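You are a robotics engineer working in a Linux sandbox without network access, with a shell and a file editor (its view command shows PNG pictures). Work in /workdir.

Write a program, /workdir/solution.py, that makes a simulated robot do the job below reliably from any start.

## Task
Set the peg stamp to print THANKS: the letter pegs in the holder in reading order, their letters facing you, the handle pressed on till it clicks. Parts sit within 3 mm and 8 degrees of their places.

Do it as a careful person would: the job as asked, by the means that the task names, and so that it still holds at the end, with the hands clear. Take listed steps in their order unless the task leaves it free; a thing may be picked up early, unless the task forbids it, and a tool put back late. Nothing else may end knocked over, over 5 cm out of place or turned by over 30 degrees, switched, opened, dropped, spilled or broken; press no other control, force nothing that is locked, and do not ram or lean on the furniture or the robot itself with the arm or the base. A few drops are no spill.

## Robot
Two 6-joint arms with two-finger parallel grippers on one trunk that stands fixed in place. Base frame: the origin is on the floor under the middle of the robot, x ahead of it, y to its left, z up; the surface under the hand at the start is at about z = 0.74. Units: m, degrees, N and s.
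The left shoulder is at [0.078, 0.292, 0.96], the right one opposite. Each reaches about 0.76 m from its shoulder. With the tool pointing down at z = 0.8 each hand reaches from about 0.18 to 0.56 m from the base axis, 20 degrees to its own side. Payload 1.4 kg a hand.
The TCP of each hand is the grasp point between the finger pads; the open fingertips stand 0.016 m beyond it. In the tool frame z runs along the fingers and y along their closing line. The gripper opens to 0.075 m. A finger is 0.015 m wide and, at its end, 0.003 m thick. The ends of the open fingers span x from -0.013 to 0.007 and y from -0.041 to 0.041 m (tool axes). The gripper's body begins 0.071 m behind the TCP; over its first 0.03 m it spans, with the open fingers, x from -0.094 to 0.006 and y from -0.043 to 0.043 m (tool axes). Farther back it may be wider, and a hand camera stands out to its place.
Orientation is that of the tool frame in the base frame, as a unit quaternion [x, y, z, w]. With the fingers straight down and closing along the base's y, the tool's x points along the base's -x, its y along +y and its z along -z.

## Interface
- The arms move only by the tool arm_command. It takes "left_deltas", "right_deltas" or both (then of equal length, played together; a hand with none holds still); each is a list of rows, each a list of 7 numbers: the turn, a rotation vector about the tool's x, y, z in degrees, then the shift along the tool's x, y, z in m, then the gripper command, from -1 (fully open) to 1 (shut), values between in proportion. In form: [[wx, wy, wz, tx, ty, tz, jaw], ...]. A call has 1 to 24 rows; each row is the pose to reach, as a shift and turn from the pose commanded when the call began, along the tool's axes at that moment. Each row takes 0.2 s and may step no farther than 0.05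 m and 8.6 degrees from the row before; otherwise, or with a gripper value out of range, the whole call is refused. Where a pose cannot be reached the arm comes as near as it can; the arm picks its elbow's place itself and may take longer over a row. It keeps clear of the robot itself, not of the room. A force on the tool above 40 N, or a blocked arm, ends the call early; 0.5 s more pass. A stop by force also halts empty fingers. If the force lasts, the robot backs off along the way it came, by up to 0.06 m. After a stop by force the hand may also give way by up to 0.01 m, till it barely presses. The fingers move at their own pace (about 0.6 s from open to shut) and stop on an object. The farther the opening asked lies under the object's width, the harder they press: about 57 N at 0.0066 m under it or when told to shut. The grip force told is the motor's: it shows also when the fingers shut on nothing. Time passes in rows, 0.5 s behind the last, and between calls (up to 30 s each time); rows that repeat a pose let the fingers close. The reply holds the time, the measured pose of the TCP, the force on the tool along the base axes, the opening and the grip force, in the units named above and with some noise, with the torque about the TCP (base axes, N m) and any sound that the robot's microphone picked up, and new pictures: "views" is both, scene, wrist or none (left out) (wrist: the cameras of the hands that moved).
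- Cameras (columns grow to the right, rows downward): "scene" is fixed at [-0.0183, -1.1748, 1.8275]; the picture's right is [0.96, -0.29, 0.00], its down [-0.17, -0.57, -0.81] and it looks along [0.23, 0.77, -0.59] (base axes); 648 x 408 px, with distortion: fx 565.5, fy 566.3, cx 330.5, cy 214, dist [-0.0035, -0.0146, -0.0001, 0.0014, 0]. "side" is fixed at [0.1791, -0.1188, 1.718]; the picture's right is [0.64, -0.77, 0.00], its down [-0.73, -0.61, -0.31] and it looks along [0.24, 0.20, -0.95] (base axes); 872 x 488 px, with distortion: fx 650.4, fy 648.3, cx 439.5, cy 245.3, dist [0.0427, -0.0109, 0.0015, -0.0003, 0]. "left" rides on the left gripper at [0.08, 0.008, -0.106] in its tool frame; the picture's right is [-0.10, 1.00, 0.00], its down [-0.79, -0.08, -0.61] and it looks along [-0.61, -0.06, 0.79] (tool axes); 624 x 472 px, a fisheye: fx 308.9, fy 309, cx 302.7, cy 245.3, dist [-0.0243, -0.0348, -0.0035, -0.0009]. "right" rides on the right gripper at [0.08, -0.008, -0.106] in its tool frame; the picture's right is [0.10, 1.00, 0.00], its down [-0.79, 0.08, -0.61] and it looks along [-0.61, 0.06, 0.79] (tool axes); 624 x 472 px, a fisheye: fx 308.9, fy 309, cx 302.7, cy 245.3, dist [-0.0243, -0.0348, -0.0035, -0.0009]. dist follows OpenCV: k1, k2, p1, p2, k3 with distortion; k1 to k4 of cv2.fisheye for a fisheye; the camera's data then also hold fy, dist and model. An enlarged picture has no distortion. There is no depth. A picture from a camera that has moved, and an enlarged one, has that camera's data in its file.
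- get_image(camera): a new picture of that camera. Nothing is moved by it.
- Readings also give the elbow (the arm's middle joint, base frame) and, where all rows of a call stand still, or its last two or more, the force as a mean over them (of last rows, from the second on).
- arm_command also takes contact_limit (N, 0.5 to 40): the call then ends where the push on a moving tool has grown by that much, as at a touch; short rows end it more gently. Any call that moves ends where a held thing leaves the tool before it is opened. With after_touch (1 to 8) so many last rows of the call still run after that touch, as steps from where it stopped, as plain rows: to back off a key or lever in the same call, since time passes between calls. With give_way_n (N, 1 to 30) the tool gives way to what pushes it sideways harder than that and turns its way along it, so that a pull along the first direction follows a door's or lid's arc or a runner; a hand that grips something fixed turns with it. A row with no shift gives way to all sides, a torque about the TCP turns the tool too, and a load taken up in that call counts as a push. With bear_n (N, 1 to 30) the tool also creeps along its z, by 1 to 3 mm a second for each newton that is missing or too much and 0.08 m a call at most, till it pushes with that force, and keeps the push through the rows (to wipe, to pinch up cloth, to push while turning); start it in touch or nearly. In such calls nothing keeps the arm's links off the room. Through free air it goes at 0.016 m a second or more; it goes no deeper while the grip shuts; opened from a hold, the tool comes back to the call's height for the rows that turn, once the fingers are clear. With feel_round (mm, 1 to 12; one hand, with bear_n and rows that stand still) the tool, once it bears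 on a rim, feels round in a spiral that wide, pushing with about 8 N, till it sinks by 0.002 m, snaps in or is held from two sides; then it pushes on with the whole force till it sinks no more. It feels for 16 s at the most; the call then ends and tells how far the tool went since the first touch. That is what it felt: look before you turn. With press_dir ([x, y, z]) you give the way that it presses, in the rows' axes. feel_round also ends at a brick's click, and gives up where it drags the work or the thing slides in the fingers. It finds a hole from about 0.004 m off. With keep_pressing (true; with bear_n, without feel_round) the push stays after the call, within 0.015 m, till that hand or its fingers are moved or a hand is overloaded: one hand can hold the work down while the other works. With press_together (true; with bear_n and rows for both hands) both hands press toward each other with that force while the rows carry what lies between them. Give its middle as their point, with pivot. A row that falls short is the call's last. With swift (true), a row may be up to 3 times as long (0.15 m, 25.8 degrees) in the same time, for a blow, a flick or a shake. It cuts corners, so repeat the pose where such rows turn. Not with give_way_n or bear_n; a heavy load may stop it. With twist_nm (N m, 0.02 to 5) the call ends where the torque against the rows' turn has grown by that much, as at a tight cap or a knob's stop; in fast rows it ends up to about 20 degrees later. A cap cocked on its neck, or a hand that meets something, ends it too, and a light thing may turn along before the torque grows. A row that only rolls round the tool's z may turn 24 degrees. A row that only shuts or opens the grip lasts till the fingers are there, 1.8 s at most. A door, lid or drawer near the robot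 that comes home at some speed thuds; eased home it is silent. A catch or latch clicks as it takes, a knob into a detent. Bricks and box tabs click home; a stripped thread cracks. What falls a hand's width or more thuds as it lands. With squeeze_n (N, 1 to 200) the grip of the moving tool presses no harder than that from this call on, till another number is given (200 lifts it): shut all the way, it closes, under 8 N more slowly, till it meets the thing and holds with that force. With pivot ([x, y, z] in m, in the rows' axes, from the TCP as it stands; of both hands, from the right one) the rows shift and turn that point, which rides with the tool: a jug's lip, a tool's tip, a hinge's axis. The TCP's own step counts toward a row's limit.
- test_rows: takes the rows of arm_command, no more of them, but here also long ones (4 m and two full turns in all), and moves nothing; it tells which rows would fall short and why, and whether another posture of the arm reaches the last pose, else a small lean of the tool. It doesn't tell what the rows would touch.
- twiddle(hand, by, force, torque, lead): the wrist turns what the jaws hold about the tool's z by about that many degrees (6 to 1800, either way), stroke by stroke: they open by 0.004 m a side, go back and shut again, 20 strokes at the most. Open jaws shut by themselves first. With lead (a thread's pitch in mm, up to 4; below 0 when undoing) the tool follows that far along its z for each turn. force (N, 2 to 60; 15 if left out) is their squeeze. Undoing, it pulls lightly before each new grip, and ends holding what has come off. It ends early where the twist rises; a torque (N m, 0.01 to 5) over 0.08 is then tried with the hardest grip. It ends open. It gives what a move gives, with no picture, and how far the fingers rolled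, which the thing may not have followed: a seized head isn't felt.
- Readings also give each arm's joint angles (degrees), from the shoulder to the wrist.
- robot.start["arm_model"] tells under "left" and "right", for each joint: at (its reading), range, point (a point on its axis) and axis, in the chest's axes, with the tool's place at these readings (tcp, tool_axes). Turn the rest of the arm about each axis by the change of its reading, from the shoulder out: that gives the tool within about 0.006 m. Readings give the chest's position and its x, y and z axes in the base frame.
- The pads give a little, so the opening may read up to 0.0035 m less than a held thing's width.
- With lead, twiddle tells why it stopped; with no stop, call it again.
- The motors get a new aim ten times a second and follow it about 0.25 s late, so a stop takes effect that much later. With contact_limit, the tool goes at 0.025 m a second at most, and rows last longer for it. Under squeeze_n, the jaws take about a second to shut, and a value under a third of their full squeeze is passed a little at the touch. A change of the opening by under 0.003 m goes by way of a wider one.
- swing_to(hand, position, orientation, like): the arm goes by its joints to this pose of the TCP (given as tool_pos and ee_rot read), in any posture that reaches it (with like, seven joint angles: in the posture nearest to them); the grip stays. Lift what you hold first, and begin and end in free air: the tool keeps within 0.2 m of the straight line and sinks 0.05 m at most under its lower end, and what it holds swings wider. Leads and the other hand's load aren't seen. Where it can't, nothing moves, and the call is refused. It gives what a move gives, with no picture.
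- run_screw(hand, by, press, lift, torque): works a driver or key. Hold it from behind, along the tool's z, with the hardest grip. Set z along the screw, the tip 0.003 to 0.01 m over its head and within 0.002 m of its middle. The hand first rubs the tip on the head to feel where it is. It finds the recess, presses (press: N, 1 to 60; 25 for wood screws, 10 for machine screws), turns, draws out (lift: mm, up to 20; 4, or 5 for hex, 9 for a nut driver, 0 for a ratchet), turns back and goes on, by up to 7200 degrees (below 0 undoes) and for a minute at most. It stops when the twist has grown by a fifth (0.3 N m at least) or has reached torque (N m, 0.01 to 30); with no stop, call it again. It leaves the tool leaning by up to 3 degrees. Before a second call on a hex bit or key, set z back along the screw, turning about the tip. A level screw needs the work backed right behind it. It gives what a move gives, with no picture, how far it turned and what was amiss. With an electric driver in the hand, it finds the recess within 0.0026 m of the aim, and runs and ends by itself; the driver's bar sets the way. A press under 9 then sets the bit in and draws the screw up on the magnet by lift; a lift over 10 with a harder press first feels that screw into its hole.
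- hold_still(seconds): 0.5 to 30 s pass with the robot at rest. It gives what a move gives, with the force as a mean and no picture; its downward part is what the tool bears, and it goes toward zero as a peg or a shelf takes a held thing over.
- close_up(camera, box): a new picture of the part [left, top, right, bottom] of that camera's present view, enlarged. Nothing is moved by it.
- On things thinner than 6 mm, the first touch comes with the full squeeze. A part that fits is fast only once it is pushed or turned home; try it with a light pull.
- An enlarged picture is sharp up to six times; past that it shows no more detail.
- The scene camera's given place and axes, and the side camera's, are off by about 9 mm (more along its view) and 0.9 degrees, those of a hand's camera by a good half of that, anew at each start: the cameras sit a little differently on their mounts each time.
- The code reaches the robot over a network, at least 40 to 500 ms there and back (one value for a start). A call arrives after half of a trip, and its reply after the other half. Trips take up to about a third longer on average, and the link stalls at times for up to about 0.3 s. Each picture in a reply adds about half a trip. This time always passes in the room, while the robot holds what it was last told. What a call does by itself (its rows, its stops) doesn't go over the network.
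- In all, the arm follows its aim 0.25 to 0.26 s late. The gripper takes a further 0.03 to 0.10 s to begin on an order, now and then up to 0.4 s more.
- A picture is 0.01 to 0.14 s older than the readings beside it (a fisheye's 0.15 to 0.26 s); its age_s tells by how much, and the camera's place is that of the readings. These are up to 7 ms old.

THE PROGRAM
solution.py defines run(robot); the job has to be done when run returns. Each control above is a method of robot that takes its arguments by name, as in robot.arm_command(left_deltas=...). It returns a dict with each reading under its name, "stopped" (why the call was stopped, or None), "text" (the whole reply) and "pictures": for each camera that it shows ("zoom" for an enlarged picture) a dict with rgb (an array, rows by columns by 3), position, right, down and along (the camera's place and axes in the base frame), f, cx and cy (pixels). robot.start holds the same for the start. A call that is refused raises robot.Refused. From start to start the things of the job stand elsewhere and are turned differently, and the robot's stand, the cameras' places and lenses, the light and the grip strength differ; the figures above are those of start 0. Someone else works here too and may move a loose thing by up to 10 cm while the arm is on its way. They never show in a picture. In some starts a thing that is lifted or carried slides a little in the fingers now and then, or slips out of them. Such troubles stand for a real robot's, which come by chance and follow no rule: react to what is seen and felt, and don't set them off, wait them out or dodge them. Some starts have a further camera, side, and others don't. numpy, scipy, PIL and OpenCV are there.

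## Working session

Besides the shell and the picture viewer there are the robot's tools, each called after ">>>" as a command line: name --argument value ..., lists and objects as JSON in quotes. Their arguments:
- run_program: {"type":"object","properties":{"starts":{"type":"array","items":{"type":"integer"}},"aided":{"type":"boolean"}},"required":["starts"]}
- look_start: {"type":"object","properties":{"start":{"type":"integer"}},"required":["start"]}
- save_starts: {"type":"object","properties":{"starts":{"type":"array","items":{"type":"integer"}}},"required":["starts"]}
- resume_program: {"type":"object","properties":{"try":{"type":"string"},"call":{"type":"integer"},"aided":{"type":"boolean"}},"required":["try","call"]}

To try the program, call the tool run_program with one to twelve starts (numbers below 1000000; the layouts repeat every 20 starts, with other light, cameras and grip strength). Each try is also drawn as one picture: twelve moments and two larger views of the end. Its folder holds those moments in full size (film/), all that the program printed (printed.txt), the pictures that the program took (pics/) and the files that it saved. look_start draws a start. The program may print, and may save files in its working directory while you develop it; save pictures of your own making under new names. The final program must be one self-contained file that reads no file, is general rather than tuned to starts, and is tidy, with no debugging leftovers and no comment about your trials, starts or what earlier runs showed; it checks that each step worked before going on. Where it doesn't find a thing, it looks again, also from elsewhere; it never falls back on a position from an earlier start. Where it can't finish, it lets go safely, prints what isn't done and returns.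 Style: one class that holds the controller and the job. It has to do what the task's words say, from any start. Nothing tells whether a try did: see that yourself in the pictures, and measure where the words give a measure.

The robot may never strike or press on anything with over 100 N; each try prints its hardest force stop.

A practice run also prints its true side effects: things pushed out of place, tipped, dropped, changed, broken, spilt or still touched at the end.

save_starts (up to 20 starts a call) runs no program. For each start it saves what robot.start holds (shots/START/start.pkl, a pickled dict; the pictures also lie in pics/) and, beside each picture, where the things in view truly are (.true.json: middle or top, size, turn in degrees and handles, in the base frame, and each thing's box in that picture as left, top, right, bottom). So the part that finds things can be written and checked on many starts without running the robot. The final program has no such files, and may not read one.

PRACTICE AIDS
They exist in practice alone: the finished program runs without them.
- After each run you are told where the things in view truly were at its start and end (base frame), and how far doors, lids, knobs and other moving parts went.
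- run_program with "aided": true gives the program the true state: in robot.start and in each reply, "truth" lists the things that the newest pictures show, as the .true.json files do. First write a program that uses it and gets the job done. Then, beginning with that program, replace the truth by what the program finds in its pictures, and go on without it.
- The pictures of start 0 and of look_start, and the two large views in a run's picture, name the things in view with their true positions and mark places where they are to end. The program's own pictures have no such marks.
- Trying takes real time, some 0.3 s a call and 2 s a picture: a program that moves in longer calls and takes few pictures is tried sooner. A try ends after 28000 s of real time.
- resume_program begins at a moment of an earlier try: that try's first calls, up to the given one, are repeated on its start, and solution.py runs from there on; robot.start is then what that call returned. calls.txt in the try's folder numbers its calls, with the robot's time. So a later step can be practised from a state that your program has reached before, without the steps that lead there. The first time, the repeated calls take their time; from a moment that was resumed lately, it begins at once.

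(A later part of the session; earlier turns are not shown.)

```bash
cd /workdir && cat p/d_robot.py
```

```text
# ---------------------------------------------------------------- the controller and the job

class Trouble(Exception):
    """A step did not work; the job looks again and tries it anew."""


class StampSetter:
    """Drives both arms, keeps track of what lies where, and sets the stamp."""

    def __init__(self, robot):
        self.robot = robot
        self.arms = [self.make_arm(name) for name in SIDES]
        self.random = np.random.default_rng(0)
        self.holder = SimpleNamespace(shape=HOLDER, pose=None)
        self.boards = []
        self.parts = {name: SimpleNamespace(name=name, shape=shape, pose=None, seated=False, lost=True, failures=0)
                      for name, shape in PARTS.items()}
        self.room = [keep_out(shift(0, 0, TABLE), [[0, -1, -0.1], [1.2, 1, 0]]),
                     keep_out(np.eye(4), [[-0.3, -0.6, 0.3], [0.168, 0.6, 0.868]])]
        self.unseen = keep_out(shift(0, 0, TABLE), [[0, -1, 0], [1.2, 1, 0.11]])
        self.poster = keep_out(shift(0.5, 0, TABLE), [[0, -1, 0], [1, 1, 0.3]])
        self.tried = []
        self.clicked = self.proofread = False

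    def make_arm(self, name):
        side, picture = SIDES[name], self.robot.get_image(camera=name)["pictures"][name]
        tool = self.tool_reading(self.robot.start, name)
        q = solve(side, tool)
        return SimpleNamespace(
            name=name, side=side, q=q, aim=q, lead=np.zeros(6), play=np.zeros(6), errors=ERROR_MEAN, trim=np.eye(4),
            jaw=WIDEST, held=None,
            opening=self.robot.start[name + "_gripper_width"], mount=inverse(tool) @ self.camera_reading(picture),
            lens=self.lens_of(picture), white=None, sightings=[], finger_sightings=[])

    # ------------------------------------------------------------ readings

    @staticmethod
    def tool_reading(reply, name):
        pose = shift(reply[name + "_tool_pos"])
        pose[:3, :3] = Rotation.from_quat(reply[name + "_ee_rot"]).as_matrix()
        return pose

    @staticmethod
    def camera_reading(picture):
        pose = shift(picture["position"])
        pose[:3, :3] = Rotation.from_matrix(np.c_[picture["right"], picture["down"], picture["along"]]).as_matrix()
        return pose

    @staticmethod
    def lens_of(picture):
        return SimpleNamespace(f=picture["f"], fy=picture.get("fy", picture["f"]), cx=picture["cx"], cy=picture["cy"],
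                               dist=picture.get("dist"), size=np.array(picture["rgb"].shape[1::-1]))

    def listen(self, reply):
        self.clicked |= any(sound in str(reply.get("heard")) for sound in ("snap", "click"))

    @staticmethod
    def note(arm, tool):
        """Takes a reading of the tool; each joint's play trails its last move."""
        q = solve(arm.side, tool)
        arm.play, arm.q = np.clip(arm.play + q - arm.q, -JOINT_PLAY, JOINT_PLAY), q

    @staticmethod
    def frames(arm, q, errors=None):
        """The true frames of the links and the tool at these joint readings."""
        true = q + joint_errors(arm.side, q, arm.errors if errors is None else errors)
        return [arm.trim @ frame for frame in links(arm.side, true)]

    def tool(self, arm):
        return self.frames(arm, arm.q - arm.play)[-1]

    def camera(self, arm, q, errors=None):
        errors = arm.errors if errors is None else errors
        return self.frames(arm, q, errors)[-1] @ arm.mount @ screw(errors[12:])

    @staticmethod
    def joints_for(arm, tool):
        """The joint readings at which the tool truly has this pose, and their least margin to a limit."""
        true = solve(arm.side, inverse(arm.trim) @ tool)
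        q = true - joint_errors(arm.side, true, arm.errors)
        return q, np.minimum(q - JOINT_LOW, JOINT_HIGH - q).min(-1)

    # ------------------------------------------------------------ room to move

    def other(self, arm):
        return self.arms[arm is self.arms[0]]

    def things(self, but=None):
        """All that has been found and is not in a hand."""
        held = [arm.held for arm in self.arms]
        return [thing for thing in [self.holder, *self.boards, *self.parts.values()]
                if thing.pose is not None and not any(thing is other for other in [but, *held])]

    def balls(self, arm, q, opening):
        """Middles and radii of the balls that fill the hand and the forearm at these joint readings."""
        frames, hand = self.frames(arm, q), hand_balls(opening)
        middles = [place(frames[link], np.array([ball[:3]])) for link, *ball in ARM_BALLS]
        return np.concatenate([place(frames[-1], hand[:, :3]), *middles], -2), np.r_[hand[:, 3], [b[4] for b in ARM_BALLS]]

    def obstacles(self, but=None):
        """What to keep clear of; while a part is lost, that is all the space just above the table."""
        return [*self.things(but), *self.room, self.poster] + [self.unseen] * self.anything_lost()

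    def anything_lost(self):
        return any(part.lost for part in self.parts.values())

    def bulk(self, arm):
        """An arm as obstacles for the other."""
        middles, radii = self.balls(arm, arm.q, WIDEST)
        cubes = [[middle - radius, middle + radius] for middle, radius in zip(middles, radii + 0.025) if radius > 0.05]
        return [keep_out(np.eye(4), *cubes), keep_out(self.tool(arm), [[-0.11, -0.085, -0.11], [0.03, 0.085, 0.03]])]

    def leeway(self, arm, q, opening, obstacles, far=0.03):
        """The clearance of the hand and the forearm from the obstacles, and of the hand from its own upper arm."""
        middles, radii = self.balls(arm, q, opening)
        hand = place(inverse(self.frames(arm, q)[1]), middles[..., :-len(ARM_BALLS), :])
        return np.minimum(clearance(hand, radii[:-len(ARM_BALLS)], [UPPER_ARM], far), clearance(middles, radii, obstacles, far))

    def gap(self, arm, q, obstacles):
        """The clearance of the arm, and of what it holds, at these joint readings."""
        gap = self.leeway(arm, q, arm.opening, obstacles)
        if arm.held:
            load = place(self.frames(arm, q)[-1] @ arm.held.in_hand, arm.held.shape.skin)
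            gap = np.minimum(gap, clearance(load, 0, obstacles))
        return gap

    # ------------------------------------------------------------ moving

    def send(self, arm, aims, **options):
        """Commands the joint readings row by row; tells whether all rows ran."""
        for first in range(0, len(aims), 20):
            batch = aims[first:first + 20]
            steps = unscrew(inverse(links(arm.side, arm.aim)[-1]) @ links(arm.side, batch)[-1])
            rows = np.c_[steps[:, :3] / DEG, steps[:, 3:], np.full(len(steps), 1 - 2 * arm.jaw / WIDEST)]
            try:
                reply = self.robot.arm_command(**{arm.name + "_deltas": rows.tolist()}, **options)
            except self.robot.Refused as refusal:
                arm.aim = arm.q
                raise Trouble(f"a move was refused: {refusal}") from refusal
            self.note(arm, self.tool_reading(reply, arm.name))
            self.listen(reply)
            arm.opening, arm.force = reply[arm.name + "_gripper_width"], np.array(reply[arm.name + "_contact_force"])
            hindered = reply["stopped"] or "out of reach" in reply["text"]
            arm.aim = arm.q if hindered else batch[-1]
            if arm.held and arm.opening < 4 * MM:
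                self.lose(arm)
            if hindered:
                return False
        return True

    def lose(self, arm):
        part, arm.held.pose, arm.held.lost, arm.held = arm.held, self.load_pose(arm), True, None
        raise Trouble(f"{part.name} has left the fingers")

    def follow(self, arm, path, pace=35 * MM, rest=2, touch=False, **options):
        """Moves through joint readings, at a pace per row, leading each joint by what its friction holds back.

        The commanded pose cannot be read; unless the move may touch something, where it ends tells about it.
        """
        tools = links(arm.side, path)[-1]
        way, angle = apart(tools[:-1], tools[1:])
        effort = np.r_[0, np.cumsum(np.maximum(way / pace, angle / min(7 * DEG, 6 * pace)) + 1e-9)]
        marks = np.linspace(0, effort[-1], int(effort[-1]) + 2)
        path = np.stack([np.interp(marks, effort, column) for column in path.T], 1)
        aims = [arm.q] if self.strayed(arm, arm.aim) else []
        for before, q in zip(path, path[1:]):
            arm.lead = np.clip(arm.lead + 3 * (q - before), -JOINT_LAG, JOINT_LAG)
            aims.append(q + arm.lead)
        arrived = self.send(arm, np.array(aims + aims[-1:] * rest), **options)
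        if arrived and rest and not touch:
            arm.aim = arm.aim + np.clip(0.5 * (arm.q + arm.lead - arm.aim), -0.5 * DEG, 0.5 * DEG)
        return arrived

    @staticmethod
    def strayed(arm, q, way=12 * MM, angle=1.5 * DEG):
        """Whether the tool is that far from where these joint readings would put it."""
        return (np.array(apart(*links(arm.side, np.array([arm.q, q]))[-1])) > [way, angle]).any()

    def glide(self, arm, tool, pace=10 * MM, **options):
        """Moves the tool in a straight line; tells whether it went unhindered."""
        path, margin = self.joints_for(arm, between(self.tool(arm), tool))
        if margin[-1] < -4 * DEG:
            raise Trouble("a pose is out of reach")
        path += np.linspace(1, 0, len(path))[:, None] * (arm.q - path[0])
        return self.follow(arm, path, pace, **options)

    def settle(self, arm, tool, across, along):
        """Corrects the tool's pose until it is that near the wanted one, sideways and in height."""
        for _ in range(4):
            off = (self.tool(arm) - tool)[:3, 3]
            self.debug("   settle", np.r_[unscrew(self.tool(arm) @ inverse(tool))[:3], off])
            if norm(off[:2]) < across and abs(off[2]) < along and apart(self.tool(arm), tool)[1] < 1.2 * DEG:
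                break
            self.glide(arm, tool)

    def route(self, arm, goal):
        """Joint readings to pass on the way to the goal, clear of everything; None if there is no such way."""
        ends, obstacles = np.array([arm.q, goal]), self.obstacles() + self.bulk(self.other(arm))
        margins = np.minimum(self.gap(arm, ends, obstacles) - 2 * MM, 15 * MM)
        tools = self.frames(arm, ends)[-1]
        routes = [ends]
        for rise, back in ((0.03, 0), (0.06, 0), (0.1, 0.02), (0.14, 0.06)):
            tops, margin = self.joints_for(arm, shift(-back, 0, rise) @ tools)
            routes += [np.r_[ends[:1], tops[pick], ends[1:]] for pick in ([0], [1], [0, 1]) if margin[pick].min() > 0]
        hubs = shift(grid([0.28, 0.36], arm.side * np.array([0.1, 0.3]), [0.95, 1.02])) @ pointing(0, 15, 0)
        for hub, way in itertools.product(self.joints_for(arm, hubs)[0], routes[:7]):
            hub[5] = ends[:, 5].mean()
            routes.append(np.insert(way, (len(way) + 1) // 2, hub, 0))
        for way in routes:
            path = np.concatenate([np.linspace(a, b, 3 + int(np.abs(b - a).max() / (2.5 * DEG)))
                                   for a, b in zip(way, way[1:])])
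            travelled = np.abs(path[:, None] - ends).max(-1)
            if (self.gap(arm, path, obstacles) > np.minimum((margins + 0.05 * travelled).min(-1), 15 * MM)).all():
                return way
        return None

    def travel(self, arm, goal, rest=3):
        """Brings the joints to these readings, after the other arm has made room."""
        arm.trim = np.eye(4)
        if np.abs(goal - self.parking(arm)).max() > DEG:
            self.park(self.other(arm))
        way = self.route(arm, goal)
        if way is None:
            raise Trouble("no free way")
        for number, (a, b) in enumerate(zip(way, way[1:]), 2):
            pace = 25 * MM if arm.held else 35 * MM
            arrived = self.follow(arm, np.linspace(a, b, 60), pace, rest * (number == len(way)))
            if not arrived or self.strayed(arm, b, 30 * MM, 6 * DEG):
                raise Trouble("the arm was stopped on its way")

    @staticmethod
    def parking(arm):
        return solve(arm.side, shift(0.25, 0.44 * arm.side, 0.99) @ pointing(25 * arm.side, 0, 0))

    def park(self, arm):
        if np.abs(arm.q - self.parking(arm)).max() > 3 * DEG:
            self.travel(arm, self.parking(arm), rest=0)

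    def set_jaw(self, arm, opening):
        if abs(opening - arm.jaw) > MM:
            arm.jaw = opening
            self.send(arm, np.array([arm.aim] * 2))

    # ------------------------------------------------------------ looking

    def look(self, arm, points=None):
        """A view from the hand's camera, enlarged on these points if there are any."""
        if points is None:
            reply = self.robot.get_image(camera=arm.name)
        else:
            uv = project(arm.lens, place(inverse(self.camera(arm, arm.q)), points))
            half = np.clip(np.ptp(uv, axis=0) / 2, 40, arm.lens.size / 2)
            middle = np.clip((uv.min(0) + uv.max(0)) / 2, half, arm.lens.size - half)
            box = np.r_[middle - half, middle + half].round().astype(int).tolist()
            reply = self.robot.close_up(camera=arm.name, box=box)
        picture = reply["pictures"][arm.name if points is None else "zoom"]
        self.listen(reply)
        self.note(arm, self.camera_reading(picture) @ inverse(arm.mount))
        view = self.lens_of(picture)
        view.arm, view.q = arm, arm.q - arm.play
        view.image = cv2.GaussianBlur(picture["rgb"].astype(np.float32), (0, 0), 0.65) + 6
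        view.screens = [SimpleNamespace(shape=gripper_shape(arm.opening), pose=None)]
        self.locate(view)
        if points is None:
            view.clear = clear_mask(view)
        if arm.white is None:
            rgb, shown = colours_at(view, grid(np.arange(0.3, 0.55, 0.01), np.arange(-0.15, 0.25, 0.01), [TABLE]))
            arm.white = table_white(rgb[shown > 0.9])
        view.image /= arm.white
        return view

    def locate(self, view):
        """Gives a view the camera's true pose by the newest calibration."""
        view.pose = self.camera(view.arm, view.q)
        view.screens[0].pose = self.frames(view.arm, view.q)[-1]

    @staticmethod
    def around(thing, margin, pose=None):
        """Corners of a box around a thing."""
        corners = thing.shape.corners
        box = grid(*np.c_[corners.min(0) - margin, corners.max(0) + margin])
        return place(thing.pose if pose is None else pose, box)

    def viewpoints(self, arm, points, distances, asides=(0,)):
        """Joint readings, with room around, at which the camera sees these points from above, clear of the fingers."""
        target = points.mean(0)
        heading = np.arctan2(target[1] - 0.3 * arm.side, target[0] - 0.06) / DEG
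        yaw, pitch, roll, distance, aside = grid(heading + np.arange(-60, 61, 30), [0, 15, 30, 45],
                                                 np.arange(-150, 181, 30), distances, asides).T
        sight = unit(np.c_[np.full(len(aside), -0.3), aside, np.ones(len(aside))])
        mount = arm.mount @ screw(arm.errors[12:])
        tools = shift(target) @ pointing(yaw, pitch, roll) @ shift(-mount[:3, 3] - distance[:, None] * sight)
        q, margin = self.joints_for(arm, tools)
        keep = (margin > 4 * DEG) & ((tools[:, 2, :3] * sight).sum(1) < -0.55)
        q, local = q[keep], place(inverse(tools[keep]), points)
        ahead = place(inverse(mount), local)
        covered = blocked(gripper_shape(WIDEST).planes, mount[:3, 3], local.reshape(-1, 3)).reshape(local.shape[:2])
        q = q[(framed(arm.lens, ahead, project(arm.lens, ahead)) & ~covered).all(1)]
        return q[self.gap(arm, q, self.obstacles()) > 22 * MM]

    def pin_down(self, shape, pose, views, things, doubt, plain=0.87, **options):
        """The best fit from the expected pose and, unless that is plainly right, from searches around it."""
        best = fit(shape, pose, views, things, doubt, **options)
        for _ in range(3):
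            if best.score < plain:
                start = hunt(shape, pose, views, things, doubt, self.random)
                best = max(best, fit(shape, start, views, things, doubt, pose, **options), key=lambda found: found.score)
        return best

    # ------------------------------------------------------------ calibrating

    def calibrate(self):
        """Fits the arms' errors and the holder's pose to all that the cameras have seen of it and the fingers."""
        def holder_at(x):
            return shift(x[0], x[1], TABLE) @ turn(2, x[2])

        def misses(x):
            rows = [[x[2] / (8 * DEG)]]
            for arm, errors in zip(self.arms, x[3:].reshape(2, -1)):
                rows.append((errors - ERROR_MEAN) / ERROR_SPREAD)
                if arm.sightings:
                    q, seen, weight = map(np.array, zip(*arm.sightings))
                    miss = unscrew(inverse(self.camera(arm, q, errors) @ seen) @ holder_at(x))
                    rows.append((weight @ miss[..., None]).ravel())
                if arm.finger_sightings:
                    seen, weight = map(np.array, zip(*arm.finger_sightings))
                    rows.append((weight @ unscrew(inverse(arm.mount @ screw(errors[12:]) @ seen))[..., None]).ravel())
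            return np.concatenate(rows)

        start = np.r_[unscrew(self.holder.pose)[[3, 4, 2]], self.arms[0].errors, self.arms[1].errors]
        scale = np.r_[0.01, 0.01, DEG, ERROR_SPREAD, ERROR_SPREAD]
        x = least_squares(misses, start, loss="soft_l1", x_scale=scale, ftol=1e-4, max_nfev=25).x
        self.holder.pose = holder_at(x)
        self.arms[0].errors, self.arms[1].errors = x[3:].reshape(2, -1)

    @staticmethod
    def weight_of(covariance):
        return np.linalg.inv(np.linalg.cholesky(covariance))

    def sight_fingers(self, view):
        """Notes where the fingers stand in a fisheye picture."""
        arm = view.arm
        alone = SimpleNamespace(**{**vars(view), "screens": []})
        gripper = view.screens[0]
        found = fit(gripper.shape, gripper.pose, [alone], [], spread(0.7, 10), slack=EXACT,
                    reaches=(10, 7, 4, 2.5, 2, 2))
        if found.score > 0.5:
            arm.finger_sightings.append((inverse(view.pose) @ found.pose, self.weight_of(found.doubt + spread(1.5, 0.3))))

    def sight_holder(self, view, pose, doubt):
        """Fits the holder in a close view and notes the result for the calibration; None if it does not fit."""
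        things = self.things(but=self.holder) + [part for part in [view.arm.held] if part]
        found = self.pin_down(HOLDER, pose, [view], things, doubt, slack=EXACT)
        if found.score < 0.74:
            return None
        view.arm.sightings.append((view.q, inverse(view.pose) @ found.pose, self.weight_of(found.doubt + spread(0.25, 0.6))))
        return found.pose

    def survey_step(self, arm, q, views):
        """Looks from there at the table, the fingers and the holder, and calibrates."""
        self.travel(arm, q)
        view = self.look(arm)
        views.append(view)
        self.sight_fingers(view)
        guesses = [] if self.holder.pose is None else [self.holder.pose]
        if len(arm.sightings) < 4:
            guesses += [shift(0, 0, -18 * MM) @ pose for pose in
                        patches([view], "holder", 18 * MM, 36 * MM, 168 * MM, np.arange(-28, 29, 4) * DEG, 2)]
        for guess in guesses:
            depth = spread_along(guess, guess[:3, 3] - view.pose[:3, 3], 22 / (1 + len(arm.sightings)))
            found = self.pin_down(HOLDER, guess, [view], [], spread(3, 8) + depth)
            if found.score > 0.62 and found.coloured > 0.42:
                pose = self.sight_holder(self.look(arm, self.around(self.holder, 6 * MM, found.pose)), found.pose, spread(2, 5))
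                if self.holder.pose is None:
                    self.holder.pose = pose
                break
        if self.holder.pose is not None:
            self.calibrate()

    def survey(self):
        """Finds the holder and calibrates each arm on it, and finds all else in the views taken on the way."""
        views = []
        for arm in self.arms:
            self.set_jaw(arm, WIDEST)
            for x, y, pitch in ((0.33, 0.08, 10), (0.38, 0, 20), (0.3, 0.18, 10), (0.26, 0.03, 0), (0.35, 0.12, 30)):
                if not arm.sightings:
                    overview = shift(x, y * arm.side, 0.93) @ pointing(0, pitch, 0)
                    self.attempt(self.survey_step, arm, self.joints_for(arm, overview)[0], views)
            if not arm.sightings:
                raise Trouble("the holder is not to be seen")
            self.poster = self.poster_at(self.holder.pose @ shift(0.14, 0, 0), 20 * DEG)
            visited = [arm.q]
            while len(arm.sightings) < 8 and len(visited) < 13:
                choices = np.r_[visited, self.viewpoints(arm, self.around(self.holder, 0), [0.25, 0.32], [-0.4, 0, 0.4])]
                novelty = norm((choices[:, None] - visited) * [3, 1, 1, 1.5, 2, 0.7]).min(1)
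                visited.append(choices[np.argmax(novelty)])
                self.attempt(self.survey_step, arm, visited[-1], views)
        for view in views:
            self.locate(view)
        self.find_poster(views)
        self.map_table(views)
        self.take_stock(views)

    @staticmethod
    def poster_at(foot, lean):
        """The leaflet that stands behind the work, from the middle of its lower edge and its lean backwards."""
        return keep_out(foot @ turn(1, lean), [[0, -0.7, -0.05], [0.2, 0.7, 0.32]])
```

```bash
cd /workdir && cat p/e_find.py p/f_plan.py
```

```text
    # ------------------------------------------------------------ finding things

    def find_poster(self, views):
        """Finds the leaflet as the plane on which its print looks alike from everywhere."""
        sheet = grid([0], np.arange(-0.19, 0.19, 0.012), np.arange(0.015, 0.15, 0.012))
        views = best_views(views, place(self.poster.pose, sheet), 8)
        best = np.array([0.19, 0, 30 * DEG])
        for span, counts in (([0.08, 9 * DEG, 7 * DEG], (21, 9, 4)), ([0.008, 2 * DEG, 4 * DEG], (7, 5, 7))):
            tried = best + grid(*[np.linspace(-s, s, count) for s, count in zip(span, counts)])
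            feet = self.holder.pose @ shift(tried[:, 0], 0, 0) @ turn(2, tried[:, 1])
            alike = agreement(views, place(feet @ turn(1, tried[:, 2]), sheet))
            best, foot = tried[alike.argmax()], feet[alike.argmax()]
        if alike.max() > 0.3:
            self.poster = self.poster_at(foot @ shift(-3 * MM, 0, 0), best[2])

    def find_boards(self, views):
        """Finds the racks and the handle's rest; those that the views do not show stay where they were."""
        self.boards = [board for board in self.boards if presence(views, board.shape, board.pose, 1) > 0.4]
        for pose in patches(views, "brown", 19 * MM, 50 * MM, 168 * MM, np.arange(0, 180, 6) * DEG, 4):
            if all(norm(board.pose[:2, 3] - pose[:2, 3]) > 35 * MM for board in self.boards):
                pose = shift(0, 0, -19 * MM) @ pose
                near = best_views(views, place(pose, BOARDS[0].corners), 5)
                doubt = spread([0.5, 0.5, 5], [6, 10, 1.5])
                fits = [self.pin_down(shape, pose, near, self.things(), doubt, 0.6, reaches=(10, 6, 3, 2, 2))
                        for shape in BOARDS]
                k = int(fits[1].score > fits[0].score)
                if fits[k].score > 0.4 and self.before_poster(pose):
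                    self.boards.append(SimpleNamespace(shape=BOARDS[k], pose=fits[k].pose))

    def before_poster(self, pose):
        return (inverse(self.poster.pose) @ pose)[..., 0, 3] < 10 * MM

    def gather(self, shape, spot, views):
        """The pose near a spot that best puts the shape's spots on their colours and its halo beside them."""
        turns = screw(np.c_[Rotation.random(1200, self.random).as_rotvec(), np.zeros((1200, 3))])
        poses = spot @ turns @ shift(-shape.sign.at)
        for scale in (1, 1, 0.7, 0.45, 0.3, 0):
            sunk = np.maximum(TABLE - 3 * MM - place(poses, shape.skin)[..., 2].min(-1), 0)
            beside = vote(views, shape.sign.colour, place(poses, shape.sign.halo)).mean(-1)
            merit = presence(views, shape, poses) - 0.8 * beside - sunk / 0.04
            best = poses[np.argsort(-merit)[:20]]
            steps = self.random.multivariate_normal(np.zeros(6), spread(10, 4), (15, 20))
            poses = (best @ shift(shape.sign.at) @ screw(scale * steps) @ shift(-shape.sign.at)).reshape(-1, 4, 4)
            poses[:20] = best
        return merit.max(), best[0], views

    def find_part(self, part, views):
        """The pose of a peg or the handle by these fisheye views, or None."""
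        shape, sign, things = part.shape, part.shape.sign, self.things(but=part)
        spots = [spot for height in sign.heights for spot in patches(views, sign.colour, height, sign.size, sign.size, [0], 3)]
        spots = [spot for spot in spots if self.before_poster(spot) and vote(views, sign.colour, spot[:3, 3]) > 0.25]
        fits = []
        for enough in (1, 0.72, 0.65):
            if all(found.score < enough for found in fits):
                guesses = [self.gather(shape, spot, best_views(views, spot[None, :3, 3], 6)) for spot in spots]
                for merit, pose, near in sorted(guesses, key=lambda guess: -guess[0])[:3]:
                    for start in self.variants(part, pose):
                        if merit > 0.12 and all(found.score < 0.82 for found in fits):
                            fits.append(fit(shape, start, near[:5], things, spread(12, 5), reaches=(5, 3, 2, 2, 1.5)))
        best = max(fits, key=lambda found: found.score + 0.5 * found.coloured, default=None)
        if best is None or best.score < 0.5 or best.coloured < 0.25:
            return None
        flat = resting(shape, best.pose)
        return best.pose if flat is None else flat

    @staticmethod
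    def variants(part, pose):
        """Poses from which to fit a part whose rough pose is known: a peg also stood up, and spun."""
        if part.name == "handle":
            return [pose]
        standing = shift(*pose[:2, 3], TABLE + 24 * MM)
        return [start @ turn(2, spin * DEG) for start in (pose, standing) for spin in (0, 30, 60)]

    def take_stock(self, views):
        """Finds the lost parts, and the boards, in these fisheye views."""
        for part in reversed(self.parts.values()):
            pose = self.find_part(part, views) if part.lost else None
            if pose is not None:
                part.pose, part.lost, part.seated = pose, False, False
                self.debug("found", part.name, pose[:3, 3], pose[2, 2])
        self.find_boards(views)

    def search(self):
        """Looks for the lost parts from several sides: where they last were, then all over the table."""
        places = [part.pose[:2, 3] for part in self.parts.values() if part.lost and part.pose is not None]
        places += list(place(self.holder.pose, grid([0.1, -0.1], [0.22, 0, -0.22], [0]))[:, :2])
        views = []
        for x, y in places:
            points, eyes = np.array([[x, y, TABLE]]) + grid([-0.03, 0.03], [-0.03, 0.03], [0]), []
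            for _ in range(3):
                arm = self.face(points, [0.26, 0.32, 0.38], eyes)
                if arm:
                    views.append(self.look(arm))
                    eyes.append(views[-1].pose[:3, 3])
            self.take_stock(views)
            if not self.anything_lost():
                return
        for part in self.parts.values():
            if part.lost:
                part.pose, part.lost, part.seated = None, False, False

    # ------------------------------------------------------------ planning

    def map_table(self, views):
        """Marks, every centimetre, where the table around the holder is plain and well within its edges."""
        points = place(self.holder.pose, grid(np.arange(-30, 31), np.arange(-30, 31), [0]) * 0.01)
        plain = (vote(views, "table", points) > 0.4).reshape(61, 61)
        self.plain = ndimage.binary_erosion(ndimage.binary_closing(plain, iterations=3), iterations=2)

    def stops(self, part, count, ups):
        """Poses in which a part can be put down in front of the holder, with one of these of its directions up."""
        shape, draws = part.shape, 20 * count
        ups = self.random.choice(ups, draws)
        tips = unit(np.cross(ups + [1e-6, 0, 0], UP)) * np.arccos(np.clip(ups[:, 2:], -1, 1))
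        x, y, yaw = self.random.uniform([-0.19, -0.24, -np.pi], [0, 0.24, np.pi], (draws, 3)).T
        poses = shift(x, y, 0) @ turn(2, yaw) @ screw(np.c_[tips, 0 * tips])
        skin = place(poses, shape.skin)
        cells = np.clip(np.round(skin[..., :2] / 0.01).astype(int) + 30, 0, 60)
        keep = self.plain[cells[..., 0], cells[..., 1]].all(1) & (skin[..., 0].min(1) > -0.195)
        poses = self.holder.pose @ shift(0, 0, -skin[keep, :, 2].min(1)) @ poses[keep]
        return poses[clearance(place(poses, shape.skin), 0, self.things(but=part)) > 18 * MM][:count]

    @staticmethod
    def backed_off(tools, straight, way=45 * MM):
        """Poses of the tool drawn straight back, or else upwards at a right angle to its closing line."""
        closing = tools[..., :3, 1]
        ways = np.where(np.array(straight)[..., None], -tools[..., :3, 2], unit(UP - closing * closing[..., 2:]))
        return shift(way * ways) @ tools

    def costs(self, arm, part, poses, grasps):
        """How awkward it is to hold the part at each pose by each grasp; infinite where that cannot be done.

        A pose of the tool that has failed before counts as more awkward; after failures, less room will do.
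        """
        tools = poses[:, None] @ np.array([grasp.pose for grasp in grasps])
        spare = [grasp.spare for grasp in grasps]
        q, margin = self.joints_for(arm, np.array([tools, self.backed_off(tools, spare)]))
        margin, gap, obstacles = margin.min(0), np.zeros(tools.shape[:2]), self.obstacles(but=part)
        possible = (margin > 2 * DEG) & (tools[..., 2, 2] < -0.2) & (np.abs(tools[..., 2, 1]) < np.where(spare, 0.75, 0.45))
        for opening in {grasp.opening for grasp in grasps}:
            some = possible & [grasp.opening == opening for grasp in grasps]
            gap[some] = self.leeway(arm, q[:, some], opening, obstacles, 10 * MM).min(0)
        cost = 3 * (1 - gap / (10 * MM)) ** 3 + 2 * np.maximum(1 - margin / (14 * DEG), 0) ** 2 + 1 + tools[..., 2, 2]
        for tool in self.tried:
            cost += 2 * (norm(tools[..., :3, 3] - tool[:3, 3]) < 15 * MM) * (tools[..., :3, 0] @ tool[:3, 0] > 0.93)
        return np.where(gap > max(1 - part.failures, -3) * MM, cost + [grasp.cost for grasp in grasps], np.inf)

    def arrivals(self, arm, part, stops, grasps):
        """The costs of the grasps at a part's stops, of which the first are its seats."""
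        costs = self.costs(arm, part, stops, grasps)
        costs[:len(part.shape.seats), [grasp.spare for grasp in grasps]] = np.inf
        return costs

    def seats(self, part, rise):
        """The part's poses in its place, raised by that much."""
        return self.holder.pose @ shift(0, 0, rise) @ part.shape.seats

    def plan(self, part, aside=False):
        """The arm and grasp with which the easiest chain of moves to the part's place begins.

        The part keeps the poses at which that move may end, each with the cost of the rest of the chain.
        With aside, the part is first put down somewhere else.
        """
        shape, seats = part.shape, self.seats(part, part.shape.release)
        ease = np.minimum(*[self.costs(arm, part, part.pose[None], shape.spares)[0] for arm in self.arms])
        grasps = shape.grasps + [shape.spares[k] for k in np.argsort(ease)[:60] if ease[k] < np.inf]
        first = np.concatenate([self.costs(arm, part, part.pose[None], grasps)[0] for arm in self.arms])
        for count, enough in ((12, 5), (150, 16), (400, 99)):
            stops = np.r_[seats, self.stops(part, count, shape.rests)]
            costs = np.concatenate([self.arrivals(arm, part, stops, grasps) for arm in self.arms], 1)
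            values = np.where(np.arange(len(stops)) < len(seats), 0, np.inf)
            for _ in range(3):
                onward = (costs + values[:, None]).min(0)
                values = np.minimum(values, (costs + onward).min(1) + 4)
            values[:len(seats)] += 999 * aside
            totals = first + (costs + values[:, None]).min(0)
            if totals.min() < enough:
                part.stops, part.values = stops, np.minimum(values, 500)
                best = int(totals.argmin())
                return self.arms[best // len(grasps)], grasps[best % len(grasps)]
        return None, None
```

```bash
cd /workdir && cat p/g_handle.py p/h_job.py dev.py e7.py rp.py sm.py
```

```text
    # ------------------------------------------------------------ measuring a part

    def face(self, points, distances, earlier, part=None, side=np.zeros(3)):
        """Brings a camera obliquely before these points, away from earlier places, and gives the arm that went.

        It prefers a corner of the part and the side that are given.
        """
        middle, choices = points.mean(0), []
        for arm in self.arms:
            q = self.viewpoints(arm, points, distances, [-0.3, 0, 0.3])
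            eyes = self.camera(arm, q)[:, :3, 3]
            sights = unit(eyes - middle)
            cost = 0.3 * norm(q - arm.q) + 5 * norm(eyes - middle) + 4 * np.abs(sights[:, 2] - 0.76) - 8 * sights @ side
            cost += sum(5 * np.maximum(0.7 - norm(sights - unit(eye - middle)), 0) for eye in earlier)
            if part:
                cost -= 2 * np.abs(sights @ part.pose[:3, :3]).min(1) + 0.5 * (sights @ part.pose[:3, 2] > 0.2)
            for k in np.argsort(cost)[:25]:
                eye = SimpleNamespace(pose=shift(eyes[k]), screens=[])
                covered = hidden(eye, place(part.pose, part.shape.skin), self.things(but=part)).mean() if part else 0
                choices.append((cost[k] + 6 * covered, arm, q[k]))
        for _, arm, q in sorted(choices, key=lambda choice: choice[0])[:12:3]:
            self.set_jaw(arm, WIDEST)
            if self.attempt(self.travel, arm, q):
                return arm
        return None

    def notice_changes(self, view):
        """Marks the loose parts that a fisheye view should show and does not."""
        for part in self.parts.values():
            if part.pose is not None and part is not view.arm.held and not part.seated:
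                spots = place(part.pose, np.concatenate([spots for _, spots in part.shape.spots]))
                shown = colours_at(view, spots)[1] * ~hidden(view, spots, self.things(but=part))
                part.lost |= shown.mean() > 0.85 and presence([view], part.shape, part.pose) < 0.1

    def inspect(self, part):
        """Measures a loose part closely, and reads which way a peg's letters face."""
        shape, things, views = part.shape, self.things(but=part), []
        for _ in range(5):
            arm = self.face(self.around(part, 6 * MM), [0.2, 0.25, 0.31], [view.pose[:3, 3] for view in views], part)
            if arm is None:
                break
            self.notice_changes(self.look(arm))
            if self.anything_lost():
                raise Trouble("something is no longer where it was")
            views.append(self.look(arm, self.around(part, 14 * MM)))
            best = None
            for start in self.variants(part, part.pose):
                if best is None or best.score < 0.87:
                    found = self.pin_down(shape, start, views[-2:], things, spread(8, 5), slack=spread(0.4, 1.2))
                    best = found if best is None or found.score > best.score else best
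            if best.score < 0.62:
                continue
            part.pose = best.pose
            if part.name in WORD:
                own = [fit(shape, best.pose, [view], things, spread(2, 2), slack=EXACT).pose for view in views]
                evidence = sum(letter_evidence(part.name, pose, [view], things) for pose, view in zip(own, views))
                part.pose = best.pose @ PEG_TURNS[evidence.argmax()]
                self.debug("letters", part.name, best.score, evidence)
                if np.diff(np.sort(evidence))[-1] < 0.5:
                    continue
            flat = resting(shape, part.pose)
            if flat is not None:
                part.pose = flat
            if flat is not None or len(views) > 1:
                return
        part.lost = True
        raise Trouble(f"{part.name} could not be measured")

    def sight_load(self, arm):
        """Measures how the held part sits in the fingers."""
        part, things = arm.held, self.things()
        view = self.look(arm, self.around(part, 10 * MM, self.load_pose(arm)))
        for doubt in (spread(4, 2.5), spread(12, 6), spread(25, 8)):
            found = self.pin_down(part.shape, self.load_pose(arm), [view], things, doubt, 0.8, slack=EXACT)
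            self.debug("load", found, unscrew(inverse(self.load_pose(arm)) @ found.pose))
            if found.score > 0.62:
                part.in_hand = inverse(self.tool(arm)) @ found.pose
                return True
        return False

    def load_pose(self, arm):
        return self.tool(arm) @ arm.held.in_hand

    # ------------------------------------------------------------ picking up and putting down

    def pick(self, arm, part, grasp):
        """Takes the part by this grasp, looking at it again on the way down, and lifts it if it has to travel."""
        self.tried.append(part.pose @ grasp.pose)
        self.set_jaw(arm, grasp.opening)
        self.travel(arm, self.joints_for(arm, self.backed_off(part.pose @ grasp.pose, grasp.spare))[0])
        for way in (18 * MM, 0):
            view = self.look(arm, self.around(part, 8 * MM))
            found = self.pin_down(part.shape, part.pose, [view], self.things(but=part), spread(2.5, 2.5), 0.8, slack=EXACT)
            self.debug("pregrasp", found, unscrew(inverse(part.pose) @ found.pose))
            if found.score < 0.52:
                raise Trouble(f"{part.name} is not as it was")
            part.pose = found.pose
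            if not self.glide(arm, self.backed_off(part.pose @ grasp.pose, grasp.spare, way), 5 * MM):
                raise Trouble(f"the fingers met something on their way to {part.name}")
        self.settle(arm, part.pose @ grasp.pose, 1.5 * MM, 1.5 * MM)
        self.set_jaw(arm, 0)
        self.debug("grip", arm.opening)
        if not -5 * MM < arm.opening - grasp.width < 3 * MM:
            self.set_jaw(arm, grasp.opening)
            raise Trouble(f"the fingers did not close well on {part.name}")
        arm.held, arm.grasp, part.in_hand = part, grasp, inverse(self.tool(arm)) @ part.pose
        if not self.started(part, part.pose):
            self.glide(arm, shift(0, 0, 30 * MM) @ self.tool(arm))
        self.tried.pop()

    def let_go(self, arm):
        """Stops pressing, opens the fingers and draws them clear."""
        self.send(arm, np.array([arm.q] * 2))
        arm.held.pose, arm.held, arm.lead = self.load_pose(arm), None, np.zeros(6)
        self.set_jaw(arm, arm.grasp.opening)
        self.glide(arm, self.backed_off(self.tool(arm), arm.grasp.spare))

    def hold(self, arm):
        """The grasp by which the part is held now."""
        return SimpleNamespace(**{**vars(arm.grasp), "pose": inverse(arm.held.in_hand)})

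    def deliver(self, arm):
        """Carries the held part to its place, or to where it can be grasped anew."""
        part = arm.held
        if self.started(part, self.load_pose(arm)):
            return self.push_home(arm)
        self.sight_load(arm)
        costs = self.arrivals(arm, part, part.stops, [self.hold(arm)])[:, 0] + part.values
        best = int(costs.argmin())
        self.debug("deliver", part.name, best, costs[best], part.stops[best][:3, 3])
        if np.isinf(costs[best]) or best < len(part.shape.seats) and costs[best] > 8:
            return self.set_aside(arm)
        self.tried.append(part.stops[best] @ inverse(part.in_hand))
        if best < len(part.shape.seats):
            self.insert(arm, best)
        else:
            self.put_down(arm, part.stops[best])
        self.tried.pop()

    def set_aside(self, arm):
        """Puts the held part down at a free spot: on one of its faces, or else tilted as it is now."""
        part = arm.held
        for ups in (part.shape.rests, [self.load_pose(arm)[2, :3]]):
            stops = self.stops(part, 300, ups)
            costs = self.costs(arm, part, stops, [self.hold(arm)])[:, 0]
            if np.isfinite(costs).any():
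                self.tried.append(stops[costs.argmin()] @ inverse(part.in_hand))
                return self.put_down(arm, stops[costs.argmin()])
        raise Trouble(f"there is no place for {part.name}")

    def put_down(self, arm, pose):
        part = arm.held
        self.travel(arm, self.joints_for(arm, shift(0, 0, 25 * MM) @ pose @ inverse(part.in_hand))[0])
        self.sight_load(arm)
        self.glide(arm, shift(0, 0, 7 * MM) @ pose @ inverse(part.in_hand), 5 * MM)
        self.glide(arm, shift(0, 0, -2 * MM) @ pose @ inverse(part.in_hand), 3 * MM, touch=True)
        self.debug("put down", unscrew(inverse(pose) @ self.load_pose(arm)), arm.force)
        self.let_go(arm)

    # ------------------------------------------------------------ setting the stamp

    def take_bearings(self, arm):
        """Trims the arm's reckoning, for as long as it stays here, so that the holder lies where the camera sees it."""
        view = self.look(arm, self.around(self.holder, 0))
        things = self.things(but=self.holder)
        if arm.held:
            things.append(SimpleNamespace(shape=arm.held.shape, pose=self.load_pose(arm)))
        found = self.pin_down(HOLDER, self.holder.pose, [view], things, spread(1, 2), 0.8, slack=EXACT)
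        self.debug("holder", found, unscrew(inverse(self.holder.pose) @ found.pose))
        if found.score > 0.6:
            arm.trim = self.holder.pose @ inverse(found.pose) @ arm.trim

    def offset(self, part, pose):
        """The screw from the part's place to this pose."""
        return min(unscrew(inverse(self.seats(part, 0)) @ pose), key=lambda step: norm(step[:3]))

    def started(self, part, pose):
        """Whether the part at this pose has entered its place, the right way round."""
        step = self.offset(part, pose)
        return norm(step[:3]) < 6 * DEG and norm(step[3:5]) < 4 * MM and step[5] < part.shape.entered

    def insert(self, arm, seat):
        """Steers the held part into its place by sight."""
        part, shape = arm.held, arm.held.shape

        def tool_at(rise):
            return self.seats(part, rise)[seat] @ inverse(part.in_hand)

        self.clicked = False
        self.travel(arm, self.joints_for(arm, tool_at(shape.hover))[0])
        if not self.sight_load(arm):
            raise Trouble(f"{part.name} cannot be made out in the fingers")
        self.take_bearings(arm)
        self.settle(arm, tool_at(shape.hover), 2 * MM, 6 * MM)
        for _ in range(2):
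            self.glide(arm, tool_at(shape.mouth), 5 * MM)
            self.sight_load(arm)
            self.take_bearings(arm)
            self.settle(arm, tool_at(shape.mouth), 0.9 * MM, 2.5 * MM)
            self.glide(arm, tool_at(shape.release), 1.5 * MM, touch=True)
            self.debug("down", self.offset(part, self.load_pose(arm)), arm.force)
            if not self.started(part, self.load_pose(arm)):
                self.send(arm, np.array([arm.aim] * 3), bear_n=5, feel_round=3, press_dir=(-self.tool(arm)[2, :3]).tolist())
                self.debug("down", self.offset(part, self.load_pose(arm)), arm.force)
            if self.started(part, self.load_pose(arm)):
                return self.push_home(arm)
        self.glide(arm, tool_at(shape.hover), 5 * MM)
        raise Trouble(f"{part.name} does not go in")

    def push_home(self, arm):
        """Lets a peg slide down, or presses the handle till it clicks; then lets go and checks by sight."""
        part = arm.held
        for _ in range(12):
            if part.name in WORD or self.clicked or arm.force[2] > 28:
                break
            tools = shift(0, 0, -np.array([1.5, 3, 4.5, 6, 6]) * MM) @ links(arm.side, arm.aim)[-1]
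            if not self.send(arm, solve(arm.side, tools)):
                break
            self.debug("press", self.offset(part, self.load_pose(arm)), arm.force, self.clicked)
        self.let_go(arm)
        self.set_jaw(arm, WIDEST)
        self.take_bearings(arm)
        self.check_seat(part, self.look(arm, self.around(part, 12 * MM)))
        if not part.seated:
            raise Trouble(f"{part.name} is not home")

    def home(self, part):
        """Whether the part, as last measured, is all the way down in its place and the right way round."""
        down = self.started(part, part.pose) and self.offset(part, part.pose)[5] < 3.5 * MM
        return down and (part.name in WORD or self.clicked)

    def check_seat(self, part, view):
        """Notes whether a close view shows the part home, and a peg's letters facing the robot."""
        seat, things = part.pose @ inverse(screw(self.offset(part, part.pose))), self.things(but=part)
        fits = [fit(part.shape, shift(0, 0, rise * MM) @ seat, [view], things, spread(2, [0.8, 0.8, 8]),
                    slack=EXACT, reaches=(3, 2, 1.5, 1, 0.7)) for rise in (0, 4, 8, 13)]
        found = max(fits, key=lambda found: found.score)
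        part.pose = found.pose
        if part.name in WORD:
            evidence = letter_evidence(part.name, found.pose, [view], things)
            self.debug("   read", evidence)
            part.pose = found.pose @ PEG_TURNS[np.argmax(evidence + 0.4 * np.eye(len(evidence))[0])]
        part.seated = found.score > 0.55 and self.home(part)
        if part.seated:
            part.pose = seat
        self.debug("seat", part.name, part.seated, found, unscrew(inverse(seat) @ found.pose))

    def read_word(self):
        """Checks all pegs once more, from the front."""
        pegs = [self.parts[letter] for letter in WORD]
        points = np.concatenate([self.around(peg, 0) for peg in pegs])
        arm = self.face(points, [0.2, 0.25], [], side=-self.holder.pose[:3, 0])
        if arm is None:
            raise Trouble("the word cannot be seen from the front")
        self.take_bearings(arm)
        view = self.look(arm, np.concatenate([self.around(peg, 8 * MM) for peg in pegs]))
        for peg in pegs:
            self.check_seat(peg, view)
        self.proofread = all(peg.seated for peg in pegs)
        if not self.proofread:
            raise Trouble("the word is not set right")

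    # ------------------------------------------------------------ the job

    def in_the_way(self, part):
        """The loose part, if any, that lies over this one's place."""
        way = np.concatenate([place(self.seats(part, rise)[0], part.shape.skin) for rise in (0, 20 * MM, 40 * MM)])
        return next((other for other in self.loose(but=part) if clearance(way, 0, [other]) < 8 * MM), None)

    def loose(self, but):
        return [part for part in self.parts.values() if part is not but and part.pose is not None and not part.seated]

    def fetch(self, part):
        """Picks up the part, or first a loose one that keeps it from its place."""
        other = self.in_the_way(part)
        if other is None:
            self.inspect(part)
            part.seated = self.home(part)
            if part.seated:
                return
            arm, grasp = self.plan(part)
            if arm:
                self.debug("plan", part.name, arm.name, unscrew(grasp.pose))
                return self.pick(arm, part, grasp)
            ends = np.r_[part.pose[None, :3, 3], self.seats(part, 0)[:, :3, 3]]
            other = min(self.loose(but=part), key=lambda other: clearance(ends, 0, [other], 1.0), default=None)
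        if other:
            self.inspect(other)
            arm, grasp = self.plan(other, aside=True)
            if arm:
                return self.pick(arm, other, grasp)
        raise Trouble(f"there is no way to move {part.name}")

    def step(self, part):
        """Does what comes next for the part that is due."""
        holding = [arm for arm in self.arms if arm.held]
        part.lost |= part.pose is None
        if holding:
            self.deliver(holding[0])
        elif self.anything_lost():
            self.search()
            if part.pose is None:
                raise Trouble(f"{part.name} is nowhere to be seen")
        elif part.name == "handle" and not self.proofread:
            self.read_word()
        else:
            self.fetch(part)

    def back_off(self):
        """Raises any hand that is down among the things."""
        for arm in self.arms:
            if self.gap(arm, arm.q, self.obstacles()) < 10 * MM and self.tool(arm)[2, 3] < TABLE + 0.13:
                self.glide(arm, self.backed_off(self.tool(arm), False))

    def attempt(self, action, *arguments):
        """Tells whether an action worked; if it did not, says why and draws the hands back."""
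        try:
            action(*arguments)
        except Trouble as trouble:
            self.debug(f"TROUBLE {trouble}")
            with contextlib.suppress(Trouble):
                self.back_off()
            return False
        return True

    def lower(self, arm):
        """Lowers the held part onto whatever is under it, and lets go."""
        drops = np.arange(0, 0.4, 2 * MM)
        gaps = clearance(place(shift(0, 0, -drops) @ self.load_pose(arm), arm.held.shape.skin), 0, self.things() + self.room)
        self.glide(arm, shift(0, 0, -drops[np.argmax(gaps < MM)]) @ self.tool(arm), 4 * MM, touch=True)
        self.let_go(arm)

    def finish(self):
        """Frees the hands, takes them away from the work, and tells what is not done."""
        for arm in self.arms:
            for action in (self.set_aside, self.set_aside, self.lower):
                if arm.held:
                    self.attempt(action, arm)
        for arm in self.arms * 2:
            self.attempt(self.park, arm)
        missing = [part.name for part in self.parts.values() if not part.seated]
        print("Not done: " + ", ".join(missing) + " not in place." if missing else "The stamp is set to THANKS.")

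    def run(self):
        if self.attempt(self.survey):
            for _ in range(90):
                part = next((part for part in self.parts.values() if not part.seated), None)
                if part is None or part.failures > 9:
                    break
                part.failures += not self.attempt(self.step, part)
        self.finish()

# ---------------- dev harness
import pickle, time, sys, traceback
np.set_printoptions(precision=2,suppress=True,linewidth=200)
class Recorder:
    def __init__(s,robot):
        s.robot=robot;s.start=robot.start;s.Refused=robot.Refused;s.log=[('start',{},s.strip(robot.start))];s.truth={};s.take(robot.start)
    def take(s,r):
        s.newest=r.get('truth') or getattr(s,'newest',[])
        s.clock=r.get('clock',getattr(s,'clock',0))
    def strip(s,r): return {**r,'pictures':{k:{a:b for a,b in v.items() if a!='rgb'} for k,v in r.get('pictures',{}).items()}}
    def __getattr__(s,n):
        def f(**k):
            r=getattr(s.robot,n)(**k);s.log.append((n,k,s.strip(r)));s.take(r)
            if r.get('stopped') and 'sank' not in r['stopped']: print('STOP',len(s.log)-1,r['stopped'][:110],file=open('debug.txt','a'))
            return r
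        return f
    def save(s): pickle.dump(s.log,open('log.pkl','wb'))
def fmt(a):
    if isinstance(a,SimpleNamespace): return 'score %.2f col %.2f seen %d sd %s'%(a.score,a.coloured,a.seen,fmt(np.sqrt(np.diag(a.doubt))))
    if isinstance(a,np.ndarray) and a.shape==(6,): return '[%.1f %.1f %.1f|%.1f %.1f %.1f]'%tuple(a/([DEG]*3+[MM]*3))
    if isinstance(a,float): return '%.4g'%a
    return str(a)
def debug(self,*a):
    with open('debug.txt','a') as f: print(len(self.robot.log)-1,*map(fmt,a),file=f)
StampSetter.debug=debug
def dump(j,name):
    keep=j.robot;j.robot=None;pickle.dump({k:v for k,v in vars(j).items() if not callable(v)},open(name,'wb'));j.robot=keep
def run(robot):
    r=Recorder(robot);j=StampSetter(r);_s=j.survey
    def survey(): _s();dump(j,'state.pkl');j.debug('surveyed')
    j.survey=survey
    try: j.run()
    except Exception as e: traceback.print_exc(file=open('trace.txt','w'));print('CRASH',repr(e))
    finally: r.save()
import glob,os,pickle,json,time,sys
SRC=''.join(open(f).read() for f in sorted(glob.glob('/workdir/p/[a-z]_*.py')))
open('/workdir/v/_src.py','w').write(SRC)
exec(compile(SRC,'/workdir/v/_src.py','exec'))
from mont import mont
np.set_printoptions(precision=2,suppress=True,linewidth=200)
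class Done(BaseException): pass
class Replay:
    class Refused(Exception): pass
    def __init__(s,d,check=True):
        s.d=d;s.log=pickle.load(open(d+'/log.pkl','rb'));s.i=0;s.check=check
        s.files={};fs=sorted(glob.glob(d+'/pics/*.png'),key=lambda f:int(os.path.basename(f).split('_')[0]));fs=[f for f in fs if not os.path.basename(f).startswith('000')]
        for i,(n,k,r) in enumerate(s.log[1:],1):
            for cam in r.get('pictures',{}): s.files[i]=fs.pop(0) if fs else None
        s.start=s.log[0][2]
    def reply(s,i):
        r=dict(s.log[i][2]);r['pictures']={c:{**p,'rgb':cv2.imread(s.files[i])[...,::-1].copy()} for c,p in r['pictures'].items()};return r
    def __getattr__(s,n):
        def f(**k):
            s.i+=1
            if s.i>=len(s.log): raise Done('end of log')
            if s.log[s.i][0]!=n: raise Done(f'diverged at {s.i}: {n} vs {s.log[s.i][0]}')
            return s.reply(s.i)
        return f
def view_of(j,R,i,arm,q,opening=WIDEST):
    """Rebuild the view of call i."""
    class One:
        def get_image(s,**k): return R.reply(i)
        close_up=get_image
    keep=j.robot;j.robot=One();arm.opening=opening;zoom=R.log[i][0]=='close_up'
    v=j.look(arm,np.array([[.4,0,.75]]) if zoom else None);j.robot=keep
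    if q is not None: v.q=q;j.locate(v)
    v.call=i
    return v
def show(v,things=(),k=1,cols=((255,0,255),(0,255,0),(0,255,255)),occ=()):
    im=np.clip(v.image[...,::-1]*215,0,255).astype(np.uint8).copy()
    if k!=1: im=cv2.resize(im,None,fx=k,fy=k,interpolation=cv2.INTER_CUBIC)
    for n,(shape,pose) in enumerate(things):
        P=outline(shape,pose,v,list(occ))[0]
        for u in project(v,place(inverse(v.pose)@pose,P)):
            cv2.circle(im,tuple((((u+.5)*k-.5)*16).astype(int)),10,cols[n%len(cols)],-1,cv2.LINE_AA,4)
    return im
def truths(R,upto=None):
    out={}
    for n,k,r in R.log[:upto]:
        for t in r.get('truth') or []:
            if 'size' in t: out[t['name'],tuple(np.round(t['centre'],2))]=t
    return list(out.values())
def restore(d):
    R=Replay(d);j=StampSetter(R);c=pickle.load(open(d+'/cal.pkl','rb'));j.holder.pose=c['holder'];arms={a.name:a for a in j.arms}
    for a,(e,w,s,f) in zip(j.arms,c['arms']): a.errors,a.white,a.sightings,a.finger_sightings=e,w,s,f
    views=[view_of(j,R,i,arms[n],q) for i,n,q,z in c['V'] if not z]
    j.poster=j.poster_at(j.holder.pose@shift(.14,0,0),20*DEG)
    return R,j,views,c
def load(d):
    R=Replay(d);j=StampSetter(R);vars(j).update(pickle.load(open(d+'/state.pkl','rb')));j.robot=R
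    for n,p in j.parts.items(): p.shape=PARTS[n]
    j.holder.shape=HOLDER
    return R,j
def fmt(a):
    if isinstance(a,SimpleNamespace): return 'score %.2f col %.2f seen %d sd %s'%(a.score,a.coloured,a.seen,fmt(np.sqrt(np.diag(a.doubt))))
    if isinstance(a,np.ndarray) and a.shape==(6,): return '[%.1f %.1f %.1f|%.1f %.1f %.1f]'%tuple(a/([DEG]*3+[MM]*3))
    if isinstance(a,float): return '%.4g'%a
    return str(a)
StampSetter.debug=lambda self,*a:print(*map(fmt,a))
def seen_at(j,R,i):
    arm=j.arms[R.log[i][1]['camera']=='right'];op=[r[arm.name+'_gripper_width'] for n,k,r in R.log[:i] if arm.name+'_gripper_width' in r][-1]
    return view_of(j,R,i,arm,None,op)
import sys,re,glob,pickle
# short summary of runs
for d in sorted(sum([glob.glob(f'/workdir/runs/{a}*') for a in sys.argv[1:]],[]),key=lambda d:(d.split('_')[0],int(d.split('start')[-1]))):
    L=open(d+'/debug.txt').read().split('\n');out=[];downs=0
    for l in L:
        w=l.split()
        if not w: continue
        if w[0]=='STOP': out.append('STOP%s(%s)'%(w[1],' '.join(w[7:13])))
        elif w[1]=='TROUBLE': out.append('!%s(%s)'%(w[0],' '.join(w[2:])))
        elif w[1]=='down': downs+=1
        elif w[1]=='seat': out.append(w[2][:2]+('' if w[3]=='True' else '?')+('x%d'%downs if downs>1 else ''));downs=0
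        elif w[1]=='put': out.append('put')
        elif w[1]=='found' and int(w[0])>90: out.append('found:'+w[2])
    P=open(d+'/printed.txt').read().strip().split('\n')
    print(d.split('/')[-1],L[-2].split()[0],' '.join(out),'|',P[-1][:100] if len(P)>1 else '')
```

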